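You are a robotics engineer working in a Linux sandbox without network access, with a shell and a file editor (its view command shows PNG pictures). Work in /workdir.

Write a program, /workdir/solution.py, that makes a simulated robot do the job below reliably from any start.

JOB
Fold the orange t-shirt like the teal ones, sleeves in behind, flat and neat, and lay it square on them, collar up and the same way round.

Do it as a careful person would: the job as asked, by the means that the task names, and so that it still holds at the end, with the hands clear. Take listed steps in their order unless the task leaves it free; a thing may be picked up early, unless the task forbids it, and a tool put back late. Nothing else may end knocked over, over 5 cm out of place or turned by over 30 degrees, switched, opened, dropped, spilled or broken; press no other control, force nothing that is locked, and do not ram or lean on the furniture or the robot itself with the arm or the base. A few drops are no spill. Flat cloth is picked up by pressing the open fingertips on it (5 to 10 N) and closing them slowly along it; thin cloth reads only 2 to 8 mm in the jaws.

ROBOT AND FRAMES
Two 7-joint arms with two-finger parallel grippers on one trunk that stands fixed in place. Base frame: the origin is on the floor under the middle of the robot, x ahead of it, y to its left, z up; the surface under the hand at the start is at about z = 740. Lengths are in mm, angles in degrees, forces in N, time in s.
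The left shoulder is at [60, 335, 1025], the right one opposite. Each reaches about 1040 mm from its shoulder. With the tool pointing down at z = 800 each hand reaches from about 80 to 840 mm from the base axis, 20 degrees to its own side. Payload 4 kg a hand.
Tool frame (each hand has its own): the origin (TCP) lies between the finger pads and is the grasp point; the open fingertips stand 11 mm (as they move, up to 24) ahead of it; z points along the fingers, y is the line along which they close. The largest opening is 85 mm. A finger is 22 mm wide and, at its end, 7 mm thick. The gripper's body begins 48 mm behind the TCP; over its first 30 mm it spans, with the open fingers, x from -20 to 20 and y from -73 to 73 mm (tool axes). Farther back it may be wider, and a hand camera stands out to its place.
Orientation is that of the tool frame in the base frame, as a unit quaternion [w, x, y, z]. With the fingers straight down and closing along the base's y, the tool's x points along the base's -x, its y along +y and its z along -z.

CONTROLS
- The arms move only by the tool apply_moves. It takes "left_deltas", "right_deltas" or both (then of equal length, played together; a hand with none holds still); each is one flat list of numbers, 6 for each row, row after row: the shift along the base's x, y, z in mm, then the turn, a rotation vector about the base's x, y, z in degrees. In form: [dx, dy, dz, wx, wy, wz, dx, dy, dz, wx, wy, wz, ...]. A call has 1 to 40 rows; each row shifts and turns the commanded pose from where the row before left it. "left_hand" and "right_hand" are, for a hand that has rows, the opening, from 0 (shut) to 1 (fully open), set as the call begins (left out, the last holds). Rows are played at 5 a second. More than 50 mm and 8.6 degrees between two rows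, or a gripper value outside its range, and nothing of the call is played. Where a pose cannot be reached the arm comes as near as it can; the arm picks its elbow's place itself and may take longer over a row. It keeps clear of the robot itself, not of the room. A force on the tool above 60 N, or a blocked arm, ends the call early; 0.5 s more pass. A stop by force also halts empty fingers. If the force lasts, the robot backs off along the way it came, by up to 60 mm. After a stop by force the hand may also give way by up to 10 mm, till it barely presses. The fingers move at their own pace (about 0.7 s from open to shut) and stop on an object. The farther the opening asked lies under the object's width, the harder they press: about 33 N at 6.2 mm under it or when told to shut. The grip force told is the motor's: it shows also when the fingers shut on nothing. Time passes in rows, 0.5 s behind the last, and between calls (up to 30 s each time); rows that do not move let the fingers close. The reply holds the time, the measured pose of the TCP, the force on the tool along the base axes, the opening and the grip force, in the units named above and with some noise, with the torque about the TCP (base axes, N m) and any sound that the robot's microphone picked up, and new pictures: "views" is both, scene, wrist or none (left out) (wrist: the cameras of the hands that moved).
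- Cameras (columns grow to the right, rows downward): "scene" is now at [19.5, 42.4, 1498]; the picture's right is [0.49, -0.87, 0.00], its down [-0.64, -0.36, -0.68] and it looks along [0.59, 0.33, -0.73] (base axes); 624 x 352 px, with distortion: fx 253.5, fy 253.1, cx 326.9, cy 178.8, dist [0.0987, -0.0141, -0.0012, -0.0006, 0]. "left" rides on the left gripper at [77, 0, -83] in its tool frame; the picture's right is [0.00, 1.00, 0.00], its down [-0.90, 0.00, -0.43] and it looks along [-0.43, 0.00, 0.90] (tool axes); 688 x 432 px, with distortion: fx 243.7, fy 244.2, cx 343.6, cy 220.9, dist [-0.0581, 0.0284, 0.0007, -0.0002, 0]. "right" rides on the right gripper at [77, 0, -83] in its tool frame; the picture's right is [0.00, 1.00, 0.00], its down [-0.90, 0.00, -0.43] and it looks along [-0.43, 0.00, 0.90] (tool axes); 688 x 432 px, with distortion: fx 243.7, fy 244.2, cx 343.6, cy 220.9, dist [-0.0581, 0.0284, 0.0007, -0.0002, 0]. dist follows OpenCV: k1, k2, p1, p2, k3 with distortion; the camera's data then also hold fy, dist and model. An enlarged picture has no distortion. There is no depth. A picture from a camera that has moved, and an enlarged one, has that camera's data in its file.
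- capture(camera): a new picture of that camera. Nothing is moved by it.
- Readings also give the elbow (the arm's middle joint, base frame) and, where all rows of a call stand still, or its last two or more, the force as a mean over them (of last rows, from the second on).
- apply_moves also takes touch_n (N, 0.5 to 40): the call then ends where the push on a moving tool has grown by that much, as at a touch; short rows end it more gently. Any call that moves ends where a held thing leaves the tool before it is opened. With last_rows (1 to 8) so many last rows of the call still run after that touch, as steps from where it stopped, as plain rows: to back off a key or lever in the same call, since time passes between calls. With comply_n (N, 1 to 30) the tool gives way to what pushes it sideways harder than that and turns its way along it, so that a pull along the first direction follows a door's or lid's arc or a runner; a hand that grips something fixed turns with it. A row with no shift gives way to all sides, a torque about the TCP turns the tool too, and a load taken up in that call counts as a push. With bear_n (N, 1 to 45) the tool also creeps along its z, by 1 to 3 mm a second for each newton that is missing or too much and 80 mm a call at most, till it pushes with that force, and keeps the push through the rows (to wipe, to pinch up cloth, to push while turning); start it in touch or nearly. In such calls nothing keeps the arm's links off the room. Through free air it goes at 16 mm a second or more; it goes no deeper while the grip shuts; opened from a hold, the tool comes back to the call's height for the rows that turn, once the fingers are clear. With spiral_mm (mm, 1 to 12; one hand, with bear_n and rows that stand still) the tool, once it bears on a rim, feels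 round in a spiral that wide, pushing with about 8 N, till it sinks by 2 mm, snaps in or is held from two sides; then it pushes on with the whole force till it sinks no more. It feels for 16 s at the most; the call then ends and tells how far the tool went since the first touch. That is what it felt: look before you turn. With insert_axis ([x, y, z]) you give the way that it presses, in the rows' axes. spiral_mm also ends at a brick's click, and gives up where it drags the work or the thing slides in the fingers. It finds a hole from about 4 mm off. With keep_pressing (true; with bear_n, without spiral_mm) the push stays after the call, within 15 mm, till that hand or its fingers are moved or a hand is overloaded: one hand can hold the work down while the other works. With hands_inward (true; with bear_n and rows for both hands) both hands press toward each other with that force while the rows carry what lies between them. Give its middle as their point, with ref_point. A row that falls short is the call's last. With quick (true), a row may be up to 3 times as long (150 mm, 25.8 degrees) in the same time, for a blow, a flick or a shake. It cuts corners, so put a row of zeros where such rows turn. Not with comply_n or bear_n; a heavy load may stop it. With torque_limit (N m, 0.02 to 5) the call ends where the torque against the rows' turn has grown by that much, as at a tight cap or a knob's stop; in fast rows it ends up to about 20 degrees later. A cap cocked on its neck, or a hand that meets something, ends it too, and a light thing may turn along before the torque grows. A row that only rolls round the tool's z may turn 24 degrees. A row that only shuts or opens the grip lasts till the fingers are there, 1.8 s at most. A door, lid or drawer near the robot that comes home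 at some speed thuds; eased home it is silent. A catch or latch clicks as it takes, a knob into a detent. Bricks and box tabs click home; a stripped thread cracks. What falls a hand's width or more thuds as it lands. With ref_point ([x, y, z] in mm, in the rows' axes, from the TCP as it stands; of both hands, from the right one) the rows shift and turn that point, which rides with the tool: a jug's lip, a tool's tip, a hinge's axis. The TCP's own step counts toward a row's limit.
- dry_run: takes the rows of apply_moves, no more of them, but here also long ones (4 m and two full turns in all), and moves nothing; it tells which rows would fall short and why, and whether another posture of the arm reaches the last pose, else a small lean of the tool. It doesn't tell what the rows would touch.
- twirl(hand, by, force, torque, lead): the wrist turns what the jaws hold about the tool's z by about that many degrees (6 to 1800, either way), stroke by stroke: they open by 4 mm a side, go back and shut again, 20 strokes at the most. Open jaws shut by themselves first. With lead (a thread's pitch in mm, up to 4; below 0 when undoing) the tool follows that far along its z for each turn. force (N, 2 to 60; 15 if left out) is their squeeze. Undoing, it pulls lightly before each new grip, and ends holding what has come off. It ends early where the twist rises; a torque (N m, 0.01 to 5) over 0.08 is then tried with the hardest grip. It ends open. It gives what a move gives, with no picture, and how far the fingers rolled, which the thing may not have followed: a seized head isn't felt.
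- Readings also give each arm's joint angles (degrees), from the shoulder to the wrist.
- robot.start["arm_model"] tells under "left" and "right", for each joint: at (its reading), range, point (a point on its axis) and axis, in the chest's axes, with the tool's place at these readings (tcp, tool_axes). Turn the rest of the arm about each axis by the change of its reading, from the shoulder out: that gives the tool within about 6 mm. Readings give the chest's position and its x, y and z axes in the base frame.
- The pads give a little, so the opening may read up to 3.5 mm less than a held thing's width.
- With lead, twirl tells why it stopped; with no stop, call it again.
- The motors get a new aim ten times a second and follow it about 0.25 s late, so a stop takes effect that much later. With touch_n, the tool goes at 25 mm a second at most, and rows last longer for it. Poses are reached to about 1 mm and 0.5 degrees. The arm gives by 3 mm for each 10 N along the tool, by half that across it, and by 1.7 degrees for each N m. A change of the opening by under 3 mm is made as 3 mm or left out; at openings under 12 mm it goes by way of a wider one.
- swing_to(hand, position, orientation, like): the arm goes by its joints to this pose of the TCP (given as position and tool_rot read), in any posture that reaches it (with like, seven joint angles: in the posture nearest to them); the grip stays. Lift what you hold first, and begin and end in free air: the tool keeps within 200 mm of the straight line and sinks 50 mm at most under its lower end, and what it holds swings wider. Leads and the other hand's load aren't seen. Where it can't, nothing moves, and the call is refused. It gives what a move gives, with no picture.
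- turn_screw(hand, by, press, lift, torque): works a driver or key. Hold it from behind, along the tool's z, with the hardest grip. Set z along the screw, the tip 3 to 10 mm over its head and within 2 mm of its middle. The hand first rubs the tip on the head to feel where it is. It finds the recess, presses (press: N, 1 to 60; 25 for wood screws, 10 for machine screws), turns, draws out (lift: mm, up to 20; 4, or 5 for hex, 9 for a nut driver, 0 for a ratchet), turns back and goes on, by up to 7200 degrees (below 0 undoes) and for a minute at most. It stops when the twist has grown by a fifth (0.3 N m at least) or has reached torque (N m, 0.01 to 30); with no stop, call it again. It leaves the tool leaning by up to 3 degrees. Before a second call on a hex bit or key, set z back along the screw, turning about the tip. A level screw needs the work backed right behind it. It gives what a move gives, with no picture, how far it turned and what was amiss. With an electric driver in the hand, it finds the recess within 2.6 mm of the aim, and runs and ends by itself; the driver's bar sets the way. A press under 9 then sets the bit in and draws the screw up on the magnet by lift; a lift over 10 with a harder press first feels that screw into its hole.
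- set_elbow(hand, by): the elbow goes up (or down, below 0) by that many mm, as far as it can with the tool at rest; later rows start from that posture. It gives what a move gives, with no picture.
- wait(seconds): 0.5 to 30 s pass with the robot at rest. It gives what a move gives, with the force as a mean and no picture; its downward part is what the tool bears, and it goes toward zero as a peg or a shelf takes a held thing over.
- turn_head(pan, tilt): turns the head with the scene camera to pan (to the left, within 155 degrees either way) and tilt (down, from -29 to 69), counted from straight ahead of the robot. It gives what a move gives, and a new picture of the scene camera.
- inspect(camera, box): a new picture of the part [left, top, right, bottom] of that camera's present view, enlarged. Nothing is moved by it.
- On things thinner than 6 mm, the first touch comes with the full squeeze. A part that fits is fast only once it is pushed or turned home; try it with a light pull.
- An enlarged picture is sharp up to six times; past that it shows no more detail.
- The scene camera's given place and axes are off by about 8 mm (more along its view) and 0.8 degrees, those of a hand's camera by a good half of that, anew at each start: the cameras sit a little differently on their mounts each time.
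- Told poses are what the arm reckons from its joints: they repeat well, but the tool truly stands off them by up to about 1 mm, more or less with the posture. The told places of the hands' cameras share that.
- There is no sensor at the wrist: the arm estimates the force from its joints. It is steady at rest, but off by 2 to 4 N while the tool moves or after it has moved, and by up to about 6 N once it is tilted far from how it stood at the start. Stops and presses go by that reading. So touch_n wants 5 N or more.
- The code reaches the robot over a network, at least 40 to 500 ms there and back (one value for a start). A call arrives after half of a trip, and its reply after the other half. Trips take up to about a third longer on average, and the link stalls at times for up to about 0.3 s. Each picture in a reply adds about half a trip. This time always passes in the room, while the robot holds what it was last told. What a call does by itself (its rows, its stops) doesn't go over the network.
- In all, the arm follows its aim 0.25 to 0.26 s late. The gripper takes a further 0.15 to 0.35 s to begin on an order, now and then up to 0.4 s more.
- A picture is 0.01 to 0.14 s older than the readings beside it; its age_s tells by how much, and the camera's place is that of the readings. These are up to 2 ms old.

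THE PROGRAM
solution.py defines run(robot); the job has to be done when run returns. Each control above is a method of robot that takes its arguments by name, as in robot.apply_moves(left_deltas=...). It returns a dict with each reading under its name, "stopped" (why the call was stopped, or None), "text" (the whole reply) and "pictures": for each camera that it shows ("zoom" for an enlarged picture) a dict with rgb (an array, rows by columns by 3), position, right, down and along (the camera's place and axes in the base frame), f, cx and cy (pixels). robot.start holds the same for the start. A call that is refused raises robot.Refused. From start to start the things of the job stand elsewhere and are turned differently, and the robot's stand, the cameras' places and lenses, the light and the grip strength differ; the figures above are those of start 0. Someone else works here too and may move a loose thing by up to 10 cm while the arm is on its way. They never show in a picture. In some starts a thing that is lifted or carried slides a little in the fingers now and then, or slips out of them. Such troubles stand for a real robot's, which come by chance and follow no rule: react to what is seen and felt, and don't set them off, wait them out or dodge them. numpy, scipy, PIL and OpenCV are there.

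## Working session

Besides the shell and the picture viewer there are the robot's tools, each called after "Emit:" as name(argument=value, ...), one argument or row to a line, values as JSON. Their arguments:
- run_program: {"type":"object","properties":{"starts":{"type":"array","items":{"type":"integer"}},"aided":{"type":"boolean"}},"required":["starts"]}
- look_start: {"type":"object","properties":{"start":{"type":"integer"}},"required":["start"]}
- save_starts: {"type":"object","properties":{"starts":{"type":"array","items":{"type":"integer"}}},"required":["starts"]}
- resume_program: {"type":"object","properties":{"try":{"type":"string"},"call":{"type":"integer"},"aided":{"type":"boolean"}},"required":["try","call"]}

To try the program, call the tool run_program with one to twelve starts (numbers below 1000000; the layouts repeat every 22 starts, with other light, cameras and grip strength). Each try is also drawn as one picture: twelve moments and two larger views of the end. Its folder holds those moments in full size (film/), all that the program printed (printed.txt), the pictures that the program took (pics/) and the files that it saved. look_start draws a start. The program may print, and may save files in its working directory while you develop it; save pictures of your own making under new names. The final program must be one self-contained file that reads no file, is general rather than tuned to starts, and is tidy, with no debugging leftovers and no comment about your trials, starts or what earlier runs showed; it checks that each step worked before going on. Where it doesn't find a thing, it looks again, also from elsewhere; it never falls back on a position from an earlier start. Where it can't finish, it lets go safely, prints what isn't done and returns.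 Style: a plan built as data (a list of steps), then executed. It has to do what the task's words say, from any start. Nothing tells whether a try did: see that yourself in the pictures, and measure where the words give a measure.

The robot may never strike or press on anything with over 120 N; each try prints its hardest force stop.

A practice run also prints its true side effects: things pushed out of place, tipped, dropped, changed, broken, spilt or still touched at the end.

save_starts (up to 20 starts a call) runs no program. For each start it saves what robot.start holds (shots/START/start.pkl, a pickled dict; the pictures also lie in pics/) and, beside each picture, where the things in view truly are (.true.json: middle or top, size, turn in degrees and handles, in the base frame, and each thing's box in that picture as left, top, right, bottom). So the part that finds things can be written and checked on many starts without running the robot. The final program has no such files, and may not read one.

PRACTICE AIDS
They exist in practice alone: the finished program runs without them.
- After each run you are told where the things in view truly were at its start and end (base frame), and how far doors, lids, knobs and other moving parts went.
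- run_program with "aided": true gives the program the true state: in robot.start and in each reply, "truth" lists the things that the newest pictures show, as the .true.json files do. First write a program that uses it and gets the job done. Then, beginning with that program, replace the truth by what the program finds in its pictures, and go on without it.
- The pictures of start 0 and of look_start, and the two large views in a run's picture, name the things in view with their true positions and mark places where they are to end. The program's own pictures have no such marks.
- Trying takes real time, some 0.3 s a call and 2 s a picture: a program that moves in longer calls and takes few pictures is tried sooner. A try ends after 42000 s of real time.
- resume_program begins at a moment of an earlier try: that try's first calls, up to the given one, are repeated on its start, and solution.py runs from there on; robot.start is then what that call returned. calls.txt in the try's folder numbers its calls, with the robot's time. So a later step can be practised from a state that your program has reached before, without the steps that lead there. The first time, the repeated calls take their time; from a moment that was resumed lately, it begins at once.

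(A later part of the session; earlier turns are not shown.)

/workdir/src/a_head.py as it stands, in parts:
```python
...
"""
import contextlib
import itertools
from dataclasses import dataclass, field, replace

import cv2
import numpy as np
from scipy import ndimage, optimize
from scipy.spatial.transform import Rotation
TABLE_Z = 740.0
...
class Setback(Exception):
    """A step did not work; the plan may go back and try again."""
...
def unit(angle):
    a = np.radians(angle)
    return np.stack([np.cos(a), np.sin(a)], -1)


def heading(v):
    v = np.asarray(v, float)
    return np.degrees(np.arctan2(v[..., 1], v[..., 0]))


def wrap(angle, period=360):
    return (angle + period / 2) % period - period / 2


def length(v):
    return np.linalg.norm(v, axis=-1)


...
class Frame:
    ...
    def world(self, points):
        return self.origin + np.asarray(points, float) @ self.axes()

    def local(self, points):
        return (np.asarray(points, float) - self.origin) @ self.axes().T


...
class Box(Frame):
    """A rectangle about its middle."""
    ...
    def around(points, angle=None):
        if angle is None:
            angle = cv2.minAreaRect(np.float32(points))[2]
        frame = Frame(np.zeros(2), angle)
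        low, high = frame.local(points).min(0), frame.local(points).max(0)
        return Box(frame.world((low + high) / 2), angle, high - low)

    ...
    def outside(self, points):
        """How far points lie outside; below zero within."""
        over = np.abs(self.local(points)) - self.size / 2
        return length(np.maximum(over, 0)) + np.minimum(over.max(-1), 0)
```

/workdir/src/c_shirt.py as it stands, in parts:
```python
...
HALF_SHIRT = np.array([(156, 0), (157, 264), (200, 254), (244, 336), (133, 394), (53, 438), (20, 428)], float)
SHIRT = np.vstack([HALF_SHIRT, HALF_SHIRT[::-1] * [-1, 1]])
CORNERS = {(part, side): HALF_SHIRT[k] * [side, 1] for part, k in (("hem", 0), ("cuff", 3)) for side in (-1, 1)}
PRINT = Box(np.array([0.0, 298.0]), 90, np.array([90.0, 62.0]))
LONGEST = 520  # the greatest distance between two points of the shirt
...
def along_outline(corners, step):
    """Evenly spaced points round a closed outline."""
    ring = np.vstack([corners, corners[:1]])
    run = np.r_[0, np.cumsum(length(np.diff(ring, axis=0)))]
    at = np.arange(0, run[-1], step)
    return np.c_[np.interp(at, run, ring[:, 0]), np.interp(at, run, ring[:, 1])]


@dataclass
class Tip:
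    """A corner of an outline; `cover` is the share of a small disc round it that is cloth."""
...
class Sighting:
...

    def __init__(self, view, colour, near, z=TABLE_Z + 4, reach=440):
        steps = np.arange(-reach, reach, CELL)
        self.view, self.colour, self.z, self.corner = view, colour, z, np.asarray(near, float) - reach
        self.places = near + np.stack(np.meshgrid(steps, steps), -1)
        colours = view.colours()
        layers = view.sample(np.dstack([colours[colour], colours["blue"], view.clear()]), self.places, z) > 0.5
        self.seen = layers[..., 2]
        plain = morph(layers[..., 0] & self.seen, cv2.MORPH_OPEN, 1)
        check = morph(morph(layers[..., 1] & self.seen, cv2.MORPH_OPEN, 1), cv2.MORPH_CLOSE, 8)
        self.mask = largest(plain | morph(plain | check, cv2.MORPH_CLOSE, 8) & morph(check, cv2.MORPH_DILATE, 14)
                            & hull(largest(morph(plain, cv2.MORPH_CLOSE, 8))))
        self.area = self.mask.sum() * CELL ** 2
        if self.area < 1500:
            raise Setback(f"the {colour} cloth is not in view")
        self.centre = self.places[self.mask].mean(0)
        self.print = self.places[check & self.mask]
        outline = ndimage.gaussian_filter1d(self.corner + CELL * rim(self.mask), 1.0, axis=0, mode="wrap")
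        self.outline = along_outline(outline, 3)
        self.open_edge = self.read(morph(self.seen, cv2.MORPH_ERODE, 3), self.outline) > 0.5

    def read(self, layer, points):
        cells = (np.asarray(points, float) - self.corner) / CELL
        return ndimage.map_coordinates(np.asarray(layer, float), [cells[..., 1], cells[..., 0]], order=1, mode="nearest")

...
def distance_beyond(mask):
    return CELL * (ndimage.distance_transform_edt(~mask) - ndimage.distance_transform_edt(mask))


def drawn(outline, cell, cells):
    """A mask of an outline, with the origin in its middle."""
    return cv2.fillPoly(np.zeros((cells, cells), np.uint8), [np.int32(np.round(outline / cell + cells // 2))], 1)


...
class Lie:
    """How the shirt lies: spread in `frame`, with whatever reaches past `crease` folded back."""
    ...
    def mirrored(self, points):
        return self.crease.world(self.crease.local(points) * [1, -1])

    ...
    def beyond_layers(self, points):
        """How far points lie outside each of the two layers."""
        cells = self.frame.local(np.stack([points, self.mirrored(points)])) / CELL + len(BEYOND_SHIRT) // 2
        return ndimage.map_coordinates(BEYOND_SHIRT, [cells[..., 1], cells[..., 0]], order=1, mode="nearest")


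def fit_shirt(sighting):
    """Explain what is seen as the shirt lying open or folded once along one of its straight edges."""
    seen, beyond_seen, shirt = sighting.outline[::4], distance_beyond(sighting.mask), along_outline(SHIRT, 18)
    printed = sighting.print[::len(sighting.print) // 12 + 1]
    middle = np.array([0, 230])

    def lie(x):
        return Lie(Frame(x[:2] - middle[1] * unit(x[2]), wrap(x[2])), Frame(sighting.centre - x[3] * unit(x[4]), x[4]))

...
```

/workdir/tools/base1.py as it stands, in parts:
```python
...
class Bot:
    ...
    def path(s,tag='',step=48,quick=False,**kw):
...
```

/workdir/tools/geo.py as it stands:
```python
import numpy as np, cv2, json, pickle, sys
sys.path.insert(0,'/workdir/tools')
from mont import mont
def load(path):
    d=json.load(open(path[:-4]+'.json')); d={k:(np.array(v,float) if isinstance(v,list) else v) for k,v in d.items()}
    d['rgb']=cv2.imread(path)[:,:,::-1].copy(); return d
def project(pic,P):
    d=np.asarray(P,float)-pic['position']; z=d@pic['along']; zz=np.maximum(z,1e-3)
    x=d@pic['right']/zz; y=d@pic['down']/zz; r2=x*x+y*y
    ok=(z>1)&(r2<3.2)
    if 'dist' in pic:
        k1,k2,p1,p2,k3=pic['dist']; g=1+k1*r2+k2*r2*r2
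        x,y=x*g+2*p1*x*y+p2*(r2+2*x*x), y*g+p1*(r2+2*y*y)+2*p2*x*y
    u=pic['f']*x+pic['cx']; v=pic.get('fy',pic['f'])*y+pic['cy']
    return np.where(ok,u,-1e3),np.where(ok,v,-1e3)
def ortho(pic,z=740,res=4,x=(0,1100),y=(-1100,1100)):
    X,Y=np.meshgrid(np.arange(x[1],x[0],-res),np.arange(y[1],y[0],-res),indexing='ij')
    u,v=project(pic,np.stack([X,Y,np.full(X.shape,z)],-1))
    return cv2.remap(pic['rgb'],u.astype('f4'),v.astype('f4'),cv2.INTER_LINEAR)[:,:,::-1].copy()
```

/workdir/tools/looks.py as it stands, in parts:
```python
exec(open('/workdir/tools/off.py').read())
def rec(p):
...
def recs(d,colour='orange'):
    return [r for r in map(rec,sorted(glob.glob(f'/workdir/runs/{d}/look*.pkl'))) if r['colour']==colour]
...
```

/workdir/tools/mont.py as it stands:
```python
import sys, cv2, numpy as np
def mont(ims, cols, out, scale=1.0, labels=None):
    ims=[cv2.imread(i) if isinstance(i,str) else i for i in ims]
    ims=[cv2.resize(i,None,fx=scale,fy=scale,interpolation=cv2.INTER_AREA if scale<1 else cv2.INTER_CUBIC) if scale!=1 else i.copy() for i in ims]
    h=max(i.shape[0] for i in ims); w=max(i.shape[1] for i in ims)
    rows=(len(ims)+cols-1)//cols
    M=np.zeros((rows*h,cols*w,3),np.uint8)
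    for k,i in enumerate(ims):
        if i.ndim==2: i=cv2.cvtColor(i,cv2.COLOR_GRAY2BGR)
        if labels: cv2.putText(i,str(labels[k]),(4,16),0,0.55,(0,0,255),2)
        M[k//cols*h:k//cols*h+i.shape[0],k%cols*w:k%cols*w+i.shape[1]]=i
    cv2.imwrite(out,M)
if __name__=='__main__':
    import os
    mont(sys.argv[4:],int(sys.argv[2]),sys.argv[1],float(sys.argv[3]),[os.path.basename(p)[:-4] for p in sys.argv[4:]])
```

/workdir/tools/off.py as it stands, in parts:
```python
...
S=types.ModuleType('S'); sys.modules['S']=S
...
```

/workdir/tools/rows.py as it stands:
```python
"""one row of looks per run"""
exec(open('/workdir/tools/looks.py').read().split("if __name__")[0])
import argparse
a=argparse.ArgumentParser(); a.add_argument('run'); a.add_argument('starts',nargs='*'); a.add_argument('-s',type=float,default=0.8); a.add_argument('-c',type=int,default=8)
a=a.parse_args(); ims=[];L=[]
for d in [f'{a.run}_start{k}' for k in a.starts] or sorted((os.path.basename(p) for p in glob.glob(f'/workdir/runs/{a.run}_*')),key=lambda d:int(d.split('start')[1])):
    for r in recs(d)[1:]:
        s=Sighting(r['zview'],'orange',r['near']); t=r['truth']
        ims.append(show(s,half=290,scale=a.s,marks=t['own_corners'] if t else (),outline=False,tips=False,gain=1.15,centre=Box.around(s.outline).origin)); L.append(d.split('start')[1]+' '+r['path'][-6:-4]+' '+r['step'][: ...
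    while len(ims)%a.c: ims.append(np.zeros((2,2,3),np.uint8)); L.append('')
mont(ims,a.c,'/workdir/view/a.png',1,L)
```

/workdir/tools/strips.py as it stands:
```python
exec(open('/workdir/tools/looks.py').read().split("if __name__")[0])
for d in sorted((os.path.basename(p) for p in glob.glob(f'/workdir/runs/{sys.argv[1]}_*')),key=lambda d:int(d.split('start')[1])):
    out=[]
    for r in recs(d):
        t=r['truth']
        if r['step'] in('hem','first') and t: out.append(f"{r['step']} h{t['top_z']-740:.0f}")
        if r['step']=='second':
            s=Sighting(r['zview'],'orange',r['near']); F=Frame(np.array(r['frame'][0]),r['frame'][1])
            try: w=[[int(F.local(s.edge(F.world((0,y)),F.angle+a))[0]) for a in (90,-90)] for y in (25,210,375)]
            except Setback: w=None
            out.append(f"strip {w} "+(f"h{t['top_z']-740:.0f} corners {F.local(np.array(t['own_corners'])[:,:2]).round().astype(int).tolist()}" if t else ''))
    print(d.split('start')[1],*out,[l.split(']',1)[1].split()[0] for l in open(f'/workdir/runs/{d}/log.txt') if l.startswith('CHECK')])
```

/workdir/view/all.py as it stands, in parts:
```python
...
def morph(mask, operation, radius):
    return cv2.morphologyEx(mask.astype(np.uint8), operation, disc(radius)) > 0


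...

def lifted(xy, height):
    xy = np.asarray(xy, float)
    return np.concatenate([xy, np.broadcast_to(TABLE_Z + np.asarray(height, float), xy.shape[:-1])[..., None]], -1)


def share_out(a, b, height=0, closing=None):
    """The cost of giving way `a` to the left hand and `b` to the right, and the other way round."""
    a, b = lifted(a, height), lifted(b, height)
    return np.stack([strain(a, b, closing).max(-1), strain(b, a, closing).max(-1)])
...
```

```bash
cd /workdir && python3 tools/strips.py 014 2>&1 | tail -40; python3 tools/rows.py 014 6 8 13 17 10 -s 0.9 -c 7
```

```text
2 hem h30 ['137', '147', '108']
4 hem h25 first h19 strip [[-76, 95], [-80, 96], [-77, 100]] h31 corners [[-11, 3], [32, 8], [-19, 334], [65, 336]] ['141', '13', '11', '8']
5 hem h30 first h22 strip [[-83, 90], [-85, 95], [-89, 96]] h24 corners [[-19, 5], [44, 14], [-35, 351], [59, 342]] ['150', '14', '9', '14']
6 hem h30 first h35 strip [[-78, 91], [-82, 80], [-78, 98]] h43 corners [[-25, -2], [57, 28], [-19, 334], [7, 338]] ['141', '19', '35', '23']
8 hem h33 first h25 strip [[-70, 85], [-74, 90], [-79, 96]] h27 corners [[3, 10], [16, 2], [-26, 350], [71, 351]] ['141', '11', '14', '9']
10 hem h46 hem h31 first h24 strip [[-68, 71], [-61, 86], [-47, 105]] h50 corners [[11, 8], [-8, 15], [81, 332], [-25, 349]] ['118', '86', '24', '9', '20']
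12 hem h28 first h44 strip [[-55, 86], [-59, 91], [-57, 94]] h49 corners [[-9, 13], [-10, 51], [87, 306], [-14, 313]] ['165', '12', '40', '18']
13 hem h44 first h22 strip [[-74, 91], [-80, 96], [-83, 100]] h25 corners [[1, 8], [39, 1], [-36, 332], [46, 347]] ['139', '24', '17', '10']
15 hem h39 first h23 strip [[-76, 93], [-69, 84], [-61, 86]] h28 corners [[-21, 2], [28, 1], [26, 327], [54, 313]] ['145', '15', '11', '8']
17 hem h38 first h22 strip [[-77, 87], [-77, 86], [-78, 93]] h27 corners [[-16, 7], [20, 6], [-33, 353], [71, 343]] ['136', '19', '13', '8']
19 hem h30 first h21 strip [[-68, 74], [-66, 85], [-60, 101]] h41 corners [[10, 1], [-6, 9], [87, 337], [-50, 343]] ['144', '16', '9', '15']
21 hem h25 first h20 strip [[-44, 99], [-46, 98], [-38, 106]] h40 corners [[25, 10], [-9, 17], [57, 344], [-15, 350]] ['148', '16', '12', '26']
```

View /workdir/view/a.png

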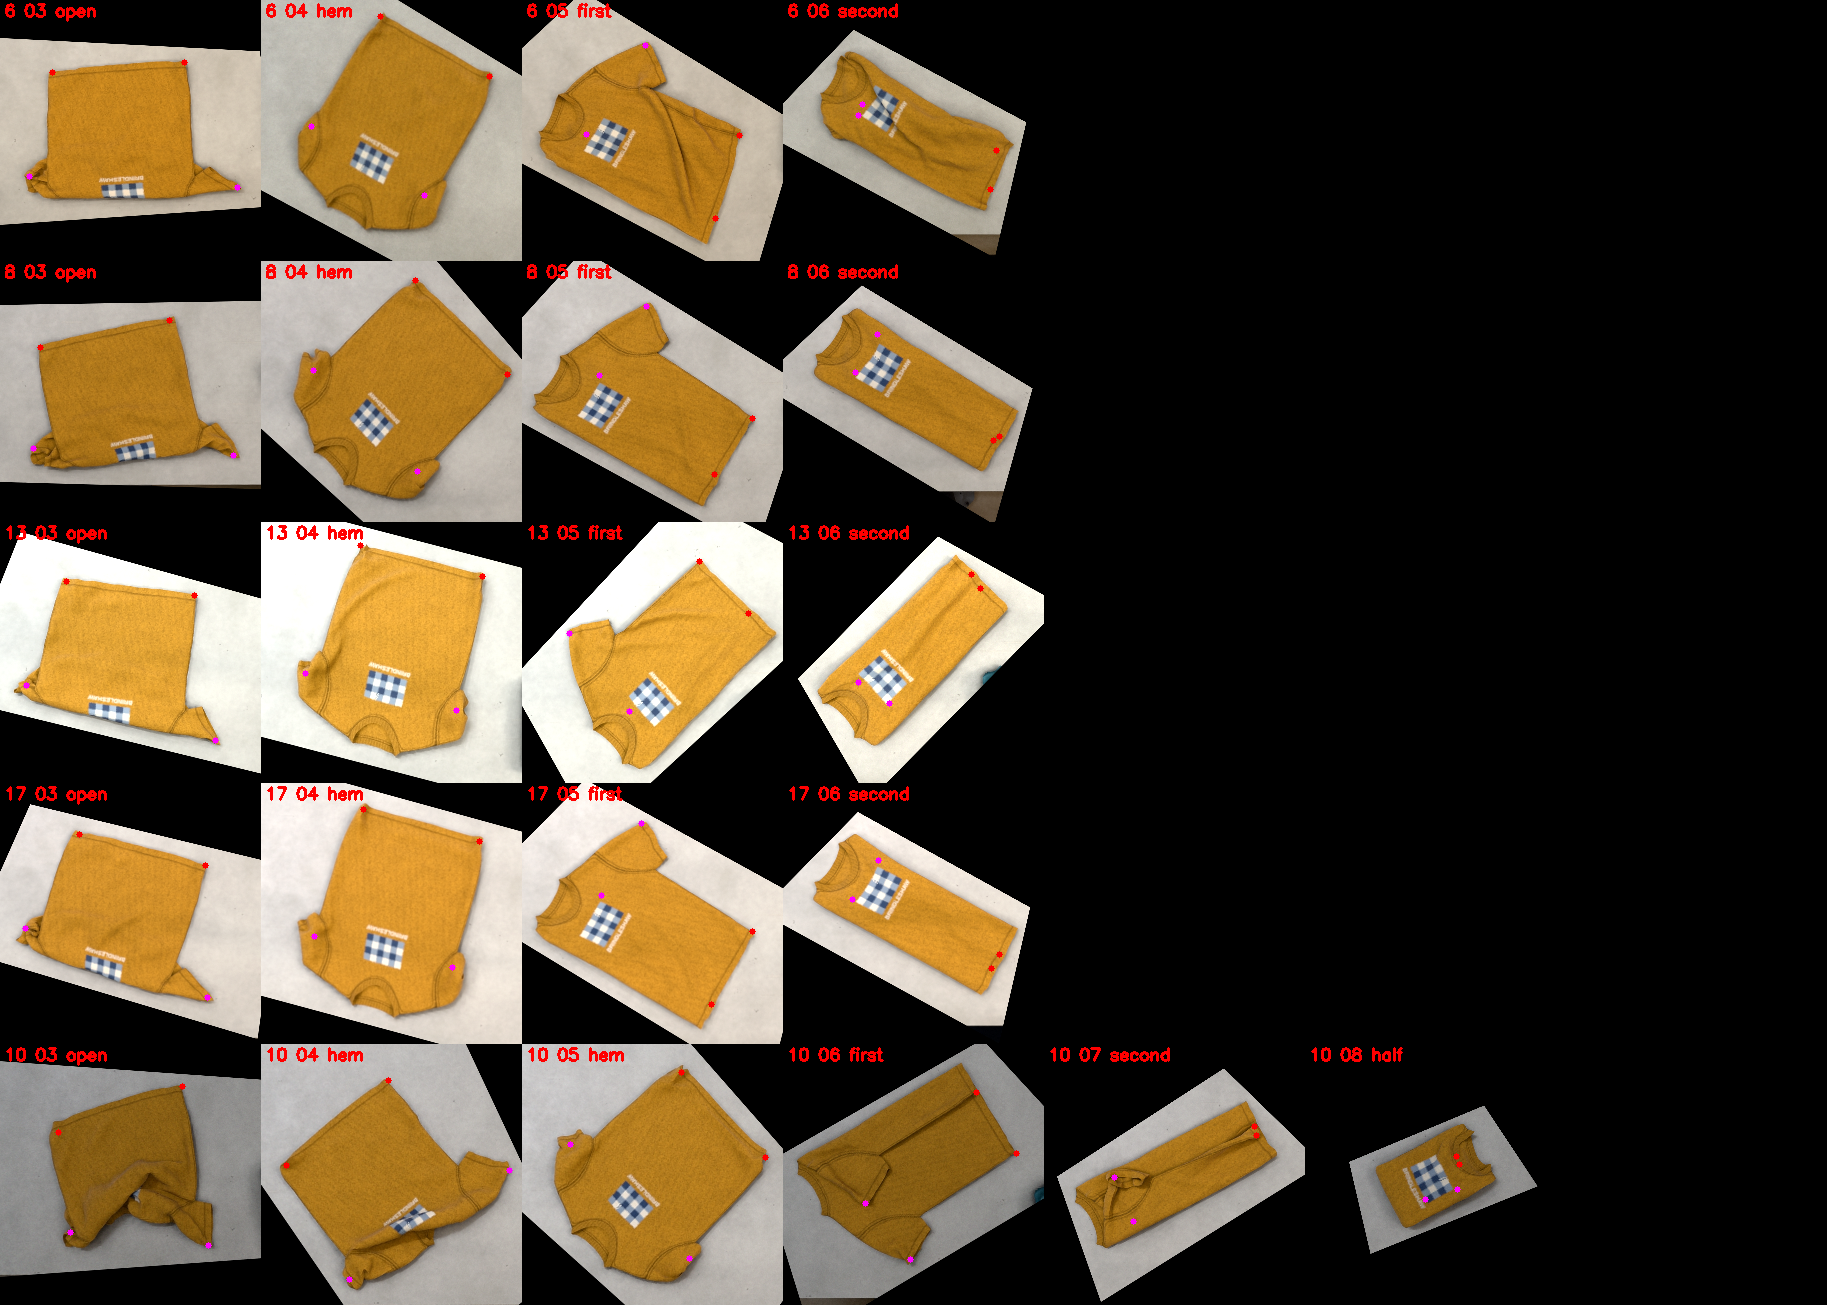

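```bash
cd /workdir && mkdir -p old014 && cp src/*.py old014/ && grep -h "^LOOK 7" runs/014_start4/log.txt | cut -c1-700; grep -h "^LOOK 1 " runs/014_*/log.txt | cut -c1-60
python3 - <<'E'
import re
def sub(path, a, b):
    s=open(path).read(); assert s.count(a)==1,(path,a,s.count(a)); open(path,'w').write(s.replace(a,b))
sub('src/a_head.py','''import contextlib
import itertools
from dataclasses import dataclass, field, replace
''','''import contextlib
import functools
import itertools
from collections import Counter
from dataclasses import dataclass, field, replace
from typing import Callable
''')
sub('src/a_head.py','''@dataclass
class Frame:''','''def lifted(xy, height):
    """Places on the table, raised to a height over it."""
    xy = np.asarray(xy, float)
    return np.concatenate([xy, np.broadcast_to(TABLE_Z + np.asarray(height, float), xy.shape[:-1])[..., None]], -1)


@dataclass
class Frame:''')
c='src/c_shirt.py'
sub(c,'''CORNERS = {(part, side): HALF_SHIRT[k] * [side, 1] for part, k in (("hem", 0), ("cuff", 3)) for side in (-1, 1)}
''','''HEM, CUFF = HALF_SHIRT[0], HALF_SHIRT[3]
CORNER_PAIRS = {"hem": [HEM * [-1, 1], HEM], "cuffs": [CUFF * [-1, 1], CUFF],
                "left side": [HEM * [-1, 1], CUFF * [-1, 1]], "right side": [HEM, CUFF]}
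''')
sub(c,'''    def __init__(self, view, colour, near, z=TABLE_Z + 4, reach=440):''','''    def __init__(self, view, colour, near, z, table, reach=440):''')
sub(c,'''morph(layers[..., 0] & self.seen, cv2.MORPH_OPEN, 1)''','''morph(layers[..., 0] & self.seen & (table.outside(self.places) < 20), cv2.MORPH_OPEN, 1)''')
s=open(c).read()
head=s[:s.index('def fit_shirt')].rstrip('\n')
open(c,'w').write(head+'''

    def doubled(self, point):
        """Whether other cloth lies on or under this point of the shirt."""
        place = self.place(point)
        return self.beyond_layers(place[None]).max() < 5 and self.crease.local(place)[1] > 35


def straight_edges(outline, count=4):
    """Frames, pointing inward, on the lines that an outline touches over the longest stretches."""
    angles = np.arange(0, 360, 3.0)
    depth = outline @ unit(angles).T
    touching = np.exp((depth.min(0) - depth) / 12).sum(0)
    peaks = np.flatnonzero(touching == ndimage.maximum_filter1d(touching, 11, mode="wrap"))
    return [Frame(outline[depth[:, k].argmin()], angles[k]) for k in peaks[np.argsort(-touching[peaks])[:count]]]


@functools.lru_cache(maxsize=1)
def fit_shirt(sighting):
    """Explain what is seen as the shirt lying open or folded once along one of its straight edges."""
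    seen, beyond_seen, shirt = sighting.outline[::4], distance_beyond(sighting.mask), along_outline(SHIRT, 18)
    printed = sighting.print[::len(sighting.print) // 12 + 1]
    middle = np.array([0, 230])

    def lie(x):
        return Lie(Frame(x[:2] - middle[1] * unit(x[2]), wrap(x[2])), Frame(sighting.centre - x[3] * unit(x[4]), x[4]))

    def misfit(x):
        trial = lie(x)
        off_print = PRINT.outside(trial.frame.local(np.stack([printed, trial.mirrored(printed)]))).min(0)
        off = np.r_[np.maximum(trial.beyond_layers(seen).min(0), -trial.crease.local(seen)[:, 1]),
                    -np.maximum(sighting.read(beyond_seen, trial.place(shirt)), 0), np.maximum(off_print, 0)]
        return np.where(off > 0, 1.4, -0.8) * np.sqrt(np.log1p((off / 12) ** 2) / len(seen))

    steps = 8.0 * np.arange(-70, 70)
    grid, fits = sighting.centre + np.stack(np.meshgrid(steps, steps), -1), []
    for crease in [*straight_edges(sighting.outline), Frame(sighting.centre - [900, 0], 0)]:
        unfolded = np.maximum(*(sighting.read(sighting.mask, g) for g in (grid, Lie(None, crease).mirrored(grid))))
        guesses = []
        for angle in range(0, 360, 10):
            shape = np.float32(drawn(Frame(0, angle).world(SHIRT - middle), 8, 73))
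            place = grid.reshape(-1, 2)[cv2.filter2D(unfolded, -1, shape, borderType=cv2.BORDER_CONSTANT).argmax()]
            guesses.append(np.r_[place, angle, crease.local(sighting.centre)[1], crease.angle])
        guesses.sort(key=lambda x: (misfit(x) ** 2).sum())
        fits += [optimize.least_squares(misfit, x, x_scale=[4, 4, 1, 4, 1], max_nfev=15) for x in guesses[:7]]
    best = min(fits, key=lambda fit: fit.cost)
    found = replace(lie(best.x), misfit=2 * best.cost)
    if found.crease.local(best.x[:2])[1] < 0:
        hem, centre = found.mirrored(found.frame.world([(0, 0), middle]))
        found.frame = Frame(hem, float(heading(centre - hem)))
    return found


def free_pairs(sighting):
    """The pairs of the shirt's corners that show as tips of the outline, with no other cloth on or under them."""
    if sighting.area < 55000 or fit_shirt(sighting).misfit > 1.2:
        return {}
    lie, tips = fit_shirt(sighting), sighting.tips()

    def tip_at(corner):
        reach, cover = (65, 0.43) if corner[1] > 0 else (40, 0.385)
        near = [tip for tip in tips if length(tip.place - lie.place(corner)) < reach and tip.cover < cover]
        return None if lie.doubled(corner) else min(near, key=lambda tip: length(tip.place - lie.place(corner)),
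                                                    default=None)

    pairs = {name: [tip_at(corner) for corner in corners] for name, corners in CORNER_PAIRS.items()}
    return {name: pair for name, pair in pairs.items() if all(pair)}


def face_down(sighting):
    """Whether the chest lies open to view and yet shows no print."""
    lie = fit_shirt(sighting)
    in_view = lie.crease.local(lie.frame.world(PRINT.origin))[1] > 35 and not lie.doubled(PRINT.origin)
    return bool(in_view and len(sighting.print) < 100)


def match_outline(sighting, outline):
    """The frame in which an outline of the shirt, print up, covers the cloth, and how far the cloth departs from it.

    Open sleeves may be tucked in, so cloth that is missing there doesn't count.
    """
    points, beyond = along_outline(outline, 8), distance_beyond(sighting.mask)
    chest = sighting.print.mean(0)
    angle = 90 + heading(chest - sighting.outline.mean(0)) - heading(PRINT.origin - points.mean(0))
    points = points[(np.abs(points[:, 0]) < 115) | (points[:, 1] < 200)]

    def gaps(x):
        return sighting.read(beyond, Frame(x[:2], x[2]).world(points - PRINT.origin))

    x = optimize.least_squares(gaps, np.r_[chest, angle], x_scale=[4, 4, 1], loss="soft_l1", f_scale=4).x
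    frame = Frame(Frame(x[:2], x[2]).world(-PRINT.origin), float(wrap(x[2])))
    within = [cv2.pointPolygonTest(np.float32(outline), point, True) for point in frame.local(sighting.outline)]
    return frame, max(gaps(x).max(), -min(within))


def pile_box(sighting):
    """The pile's rectangle, pointing to the collar: the print lies toward the other end."""
    box = Box.around(sighting.outline)
    angle = box.angle + (90 if box.size[0] > box.size[1] else 0)
    if len(sighting.print) < 200 or not sighting.open_edge.all():
        raise Setback("the pile is not in full view")
    if (sighting.print.mean(0) - box.origin) @ unit(angle) > 0:
        angle += 180
    return Box.around(sighting.outline, wrap(angle))


''')
# offline helper: Sighting with default table
s=open('tools/off.py').read()
if 'BIG=' not in s:
    s+='''
BIG=Box(np.zeros(2),0,np.array([9000.,9000]))
def Sighting(view,colour,near,z=744,table=BIG): return S.Sighting(view,colour,near,z,table)
'''
    open('tools/off.py','w').write(s)
E
cat > /tmp/t1.py <<'E'
exec(open('/workdir/tools/looks.py').read().split("if __name__")[0])
def fo(sides,w=(78,86)):
    o=along_outline(SHIRT,6)
    for s in sides: o[:,0]=s*np.minimum(s*o[:,0],np.interp(o[:,1],[0,420],w))
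    return o
for d in sorted(os.path.basename(p) for p in glob.glob('/workdir/runs/014_*')):
    for r in recs(d,'teal'):
        s=Sighting(r['zview'],'teal',r['near'],775); print(d,'teal',len(s.print),int(cv2.contourArea(cv2.convexHull(np.float32(s.print)))),np.sort(Box.around(s.print).size))
    for r in recs(d):
        s=Sighting(r['zview'],'orange',r['near']); t=time.time(); fp=list(free_pairs(s)); 
        m=[round(match_outline(s,fo(x))[1]) for x in ([],[-1],[1],[-1,1])] if len(s.print)>100 else None
        print('  ',r['step'],int(s.area),fp,s.area>55000 and (round(fit_shirt(s).misfit,2),face_down(s)),m,len(s.print),len(s.print) and (int(cv2.contourArea(cv2.convexHull(np.float32(s.print)))),np.sort(Box.around(s.print).size).round().tolist()),'%.1fs'%(time.time()-t))
E
python3 /tmp/t1.py 2>&1 | sed 's/np.float64//'
```

```text
LOOK 7 orange [ 429.3 -259.6] 39812.0 1121 {'name': 'orange t-shirt', 'centre': [421.0, -254.0, 797.0], 'corners': [[324.0, -322.0, 812.0], [507.0, -365.0, 789.0], [539.0, -184.0, 800.0], [354.0, -156.0, 807.0]], 'top_z': 826.0, 'own_corners': [[520.0, -238.0, 787.0], [488.0, -317.0, 787.0], [481.0, -253.0, 799.0], [446.0, -264.0, 789.0]], 'lies_open': 0.27, 'neck': [529.0, -279.0, 783.0]}
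LOOK 1 teal [ 455.5 -373.3] 38512.0 1248 [{'name': 'folded t
LOOK 1 teal [ 501.8 -421. ] 38284.0 1266 [{'name': 'folded t
LOOK 1 teal [ 363.7 -247.3] 38200.0 1283 [{'name': 'folded t
LOOK 1 teal [ 517.6 -214.8] 38048.0 1271 [{'name': 'folded t
LOOK 1 teal [ 392.8 -461.1] 38140.0 1232 [{'name': 'folded t
LOOK 1 teal [ 545.1 -332. ] 38260.0 1264 [{'name': 'folded t
LOOK 1 teal [ 386.4 -399.7] 38480.0 1279 [{'name': 'folded t
LOOK 1 teal [ 492.1 -429.2] 37968.0 1245 [{'name': 'folded t
LOOK 1 teal [ 439.5 -259.6] 38508.0 1206 [{'name': 'folded t
LOOK 1 teal [ 563.3 -447.1] 38732.0 1279 [{'name': 'folded t
LOOK 1 teal [ 535.8 -399.5] 38032.0 1192 [{'name': 'folded t
LOOK 1 teal [ 567. -393.] 38428.0 1238 [{'name': 'folded tea
014_start10 teal 1205 5166 [62.4 91. ]
   survey 30004 [] False [234, 170, 192, 127] 414 (1938, [39.0, 71.0]) 0.2s
   open 90076 ['hem', 'right side'] ((0.94), False) None 0 0 1.5s
   hem 119676 ['hem', 'cuffs', 'left side', 'right side'] ((0.27), False) [86, 166, 92, 209] 225 (1252, [24.0, 71.0]) 1.8s
   hem 136692 ['hem', 'right side'] ((0.27), False) [25, 79, 79, 131] 977 (4090, [55.0, 81.0]) 1.8s
   first 108612 ['left side'] ((0.07), False) None 0 0 1.6s
   second 63736 [] ((1.0), False) None 0 0 1.6s
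   half 34124 [] False [200, 136, 139, 107] 1154 (4838, [61.0, 84.0]) 0.1s
014_start12 teal 1206 5114 [60.8 90.9]
   survey 29536 [] False [235, 170, 187, 129] 396 (1811, [36.0, 70.0]) 0.2s
   open 92308 ['hem', 'cuffs', 'left side', 'right side'] ((0.27), False) None 0 0 1.7s
   hem 140384 ['hem', 'right side'] ((0.2), False) [11, 81, 78, 160] 777 (3321, [47.0, 74.0]) 1.8s
   first 108016 [] ((0.58), False) None 0 0 1.6s
   second 65356 [] ((0.84), False) None 0 0 1.4s
   half 33884 [] False [205, 152, 157, 118] 1139 (4778, [64.0, 86.0]) 0.1s
014_start13 teal 1233 5186 [62. 92.]
   survey 29472 [] False [234, 172, 192, 125] 267 (1390, [32.0, 67.0]) 0.1s
   open 101996 ['hem', 'cuffs', 'left side', 'right side'] ((0.19), False) [139, 113, 85, 152] 397 (1900, [32.0, 75.0]) 1.6s
   hem 135276 ['hem', 'right side'] ((0.27), False) [22, 76, 74, 160] 742 (3252, [46.0, 74.0]) 1.7s
   first 111152 ['right side'] ((0.09), False) [56, 19, 159, 147] 979 (4137, [55.0, 84.0]) 1.7s
   second 76884 [] ((0.89), False) [82, 53, 56, 10] 1004 (4294, [57.0, 85.0]) 1.9s
014_start15 teal 1234 5245 [62.6 90.9]
   survey 29256 [] False [235, 173, 186, 126] 358 (1680, [35.0, 67.0]) 0.2s
   open 100820 ['hem', 'cuffs', 'left side', 'right side'] ((0.14), False) [145, 101, 85, 210] 392 (1904, [29.0, 83.0]) 2.0s
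   hem 135440 ['hem', 'right side'] ((0.3), False) [14, 77, 78, 150] 711 (3094, [45.0, 73.0]) 1.9s
   first 109252 ['right side'] ((0.08), False) [56, 9, 75, 154] 985 (4309, [57.0, 82.0]) 2.0s
   second 67868 ['hem'] ((1.1), False) [81, 75, 72, 15] 1106 (4714, [60.0, 84.0]) 1.9s
   carry 47548 [] False [170, 138, 137, 106] 1298 (5600, [67.0, 98.0]) 0.1s
014_start17 teal 1205 5076 [59.7 91.4]
   survey 29632 [] False [235, 170, 190, 129] 392 (1793, [36.0, 70.0]) 0.1s
   open 99656 ['hem', 'cuffs', 'left side', 'right side'] ((0.21), False) [135, 80, 91, 189] 501 (2120, [34.0, 72.0]) 1.9s
   hem 134316 ['hem', 'right side'] ((0.31), False) [18, 75, 73, 157] 714 (3138, [45.0, 73.0]) 1.8s
   first 111644 ['right side'] ((0.09), False) [55, 11, 76, 150] 953 (4098, [53.0, 83.0]) 2.0s
   second 72352 [] ((0.91), False) [77, 66, 66, 7] 1091 (4662, [57.0, 88.0]) 1.6s
014_start19 teal 1233 5164 [61.2 90.9]
   survey 29644 [] False [235, 172, 186, 129] 388 (1778, [36.0, 69.0]) 0.2s
   open 101228 ['hem', 'cuffs', 'left side', 'right side'] ((0.16), False) [145, 110, 86, 151] 404 (1896, [28.0, 85.0]) 1.7s
   hem 137520 ['hem', 'right side'] ((0.28), False) [15, 79, 78, 155] 883 (3822, [53.0, 82.0]) 1.7s
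   first 109420 ['left side'] ((0.09), False) None 0 0 1.4s
   second 66280 [] ((0.9), False) None 0 0 1.2s
   half 35916 [] False [201, 138, 139, 108] 1169 (4977, [61.0, 88.0]) 0.2s
   carry 41520 [] False [182, 140, 137, 110] 1062 (4914, [66.0, 93.0]) 0.1s
014_start2 teal 1224 5158 [61.4 91.6]
   survey 29640 [] False [235, 171, 192, 124] 368 (1713, [36.0, 69.0]) 0.1s
   open 100508 ['hem', 'cuffs', 'left side', 'right side'] ((0.19), False) [138, 81, 90, 194] 485 (2134, [32.0, 76.0]) 1.9s
   open 97296 ['cuffs', 'right side'] ((0.25), False) [65, 73, 119, 144] 768 (3301, [47.0, 77.0]) 1.8s
   open 110960 ['hem', 'cuffs', 'left side', 'right side'] ((0.09), False) None 0 0 1.7s
   hem 137676 ['hem', 'right side'] ((0.27), True) None 0 0 1.6s
014_start21 teal 1198 5090 [60.8 89.7]
   survey 29064 [] False [235, 172, 191, 127] 367 (1723, [35.0, 68.0]) 0.1s
   open 100484 ['hem', 'cuffs', 'left side', 'right side'] ((0.18), False) [146, 105, 85, 222] 420 (1961, [28.0, 86.0]) 1.9s
   hem 138668 ['hem', 'right side'] ((0.21), False) [16, 79, 79, 144] 919 (3852, [51.0, 81.0]) 1.8s
   first 107528 ['left side'] ((0.08), False) None 0 0 1.7s
   second 61724 [] ((0.99), False) None 0 0 1.7s
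   half 30240 [] False None 0 0 0.0s
014_start4 teal 1176 4986 [60.1 89.2]
   survey 29668 [] False [234, 172, 190, 128] 402 (1858, [38.0, 70.0]) 0.1s
   open 101380 ['hem', 'cuffs', 'left side', 'right side'] ((0.16), False) [140, 95, 87, 152] 482 (2136, [31.0, 79.0]) 1.8s
   hem 137548 ['hem', 'right side'] ((0.18), False) [13, 75, 76, 137] 748 (3224, [45.0, 75.0]) 1.6s
   first 111272 ['right side'] ((0.08), False) [58, 13, 159, 159] 997 (4342, [56.0, 84.0]) 1.4s
   second 76160 [] ((0.97), False) [78, 55, 55, 10] 1090 (4698, [60.0, 83.0]) 1.6s
   carry 51124 [] False [163, 139, 143, 106] 1451 (6352, [69.0, 99.0]) 0.1s
014_start5 teal 1254 5265 [61.3 91.9]
   survey 29804 [] False [235, 170, 185, 125] 401 (1862, [37.0, 69.0]) 0.1s
   open 97780 ['hem', 'cuffs', 'left side', 'right side'] ((0.22), False) [150, 80, 90, 202] 362 (1678, [26.0, 80.0]) 1.5s
   hem 136352 ['hem', 'right side'] ((0.34), False) [15, 80, 79, 160] 977 (4038, [54.0, 82.0]) 1.6s
   first 110196 ['right side'] ((0.09), False) [58, 8, 72, 144] 1010 (4309, [56.0, 84.0]) 1.7s
   second 78300 [] ((0.82), False) [76, 48, 53, 14] 1099 (4662, [57.0, 87.0]) 1.8s
   carry 52292 [] False [160, 140, 144, 113] 1434 (6294, [66.0, 100.0]) 0.2s
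014_start6 teal 1195 5070 [60.9 89.5]
   survey 29536 [] False [235, 166, 186, 128] 366 (1712, [35.0, 69.0]) 0.2s
   open 100996 ['hem', 'cuffs', 'left side', 'right side'] ((0.15), False) [140, 88, 87, 207] 474 (2171, [30.0, 84.0]) 1.8s
   hem 130152 ['hem', 'left side'] ((0.38), False) [18, 71, 69, 140] 774 (3451, [49.0, 78.0]) 1.9s
   first 110716 [] ((0.32), False) [46, 35, 81, 136] 821 (3580, [53.0, 78.0]) 1.6s
   second 72372 [] ((0.73), False) [92, 69, 53, 22] 778 (3694, [55.0, 83.0]) 1.6s
014_start8 teal 1218 5150 [60.6 90.6]
   survey 29532 [] False [234, 171, 191, 125] 366 (1756, [36.0, 70.0]) 0.1s
   open 101832 ['hem', 'cuffs', 'left side', 'right side'] ((0.2), False) [140, 120, 83, 225] 526 (2347, [35.0, 78.0]) 1.6s
   hem 138088 ['hem', 'right side'] ((0.27), False) [11, 81, 79, 126] 929 (3940, [54.0, 79.0]) 1.7s
   first 110228 ['right side'] ((0.08), False) [56, 13, 163, 151] 989 (4206, [54.0, 84.0]) 1.7s
   second 73124 [] ((1.04), False) [85, 63, 63, 10] 1136 (4900, [61.0, 86.0]) 1.9s
```

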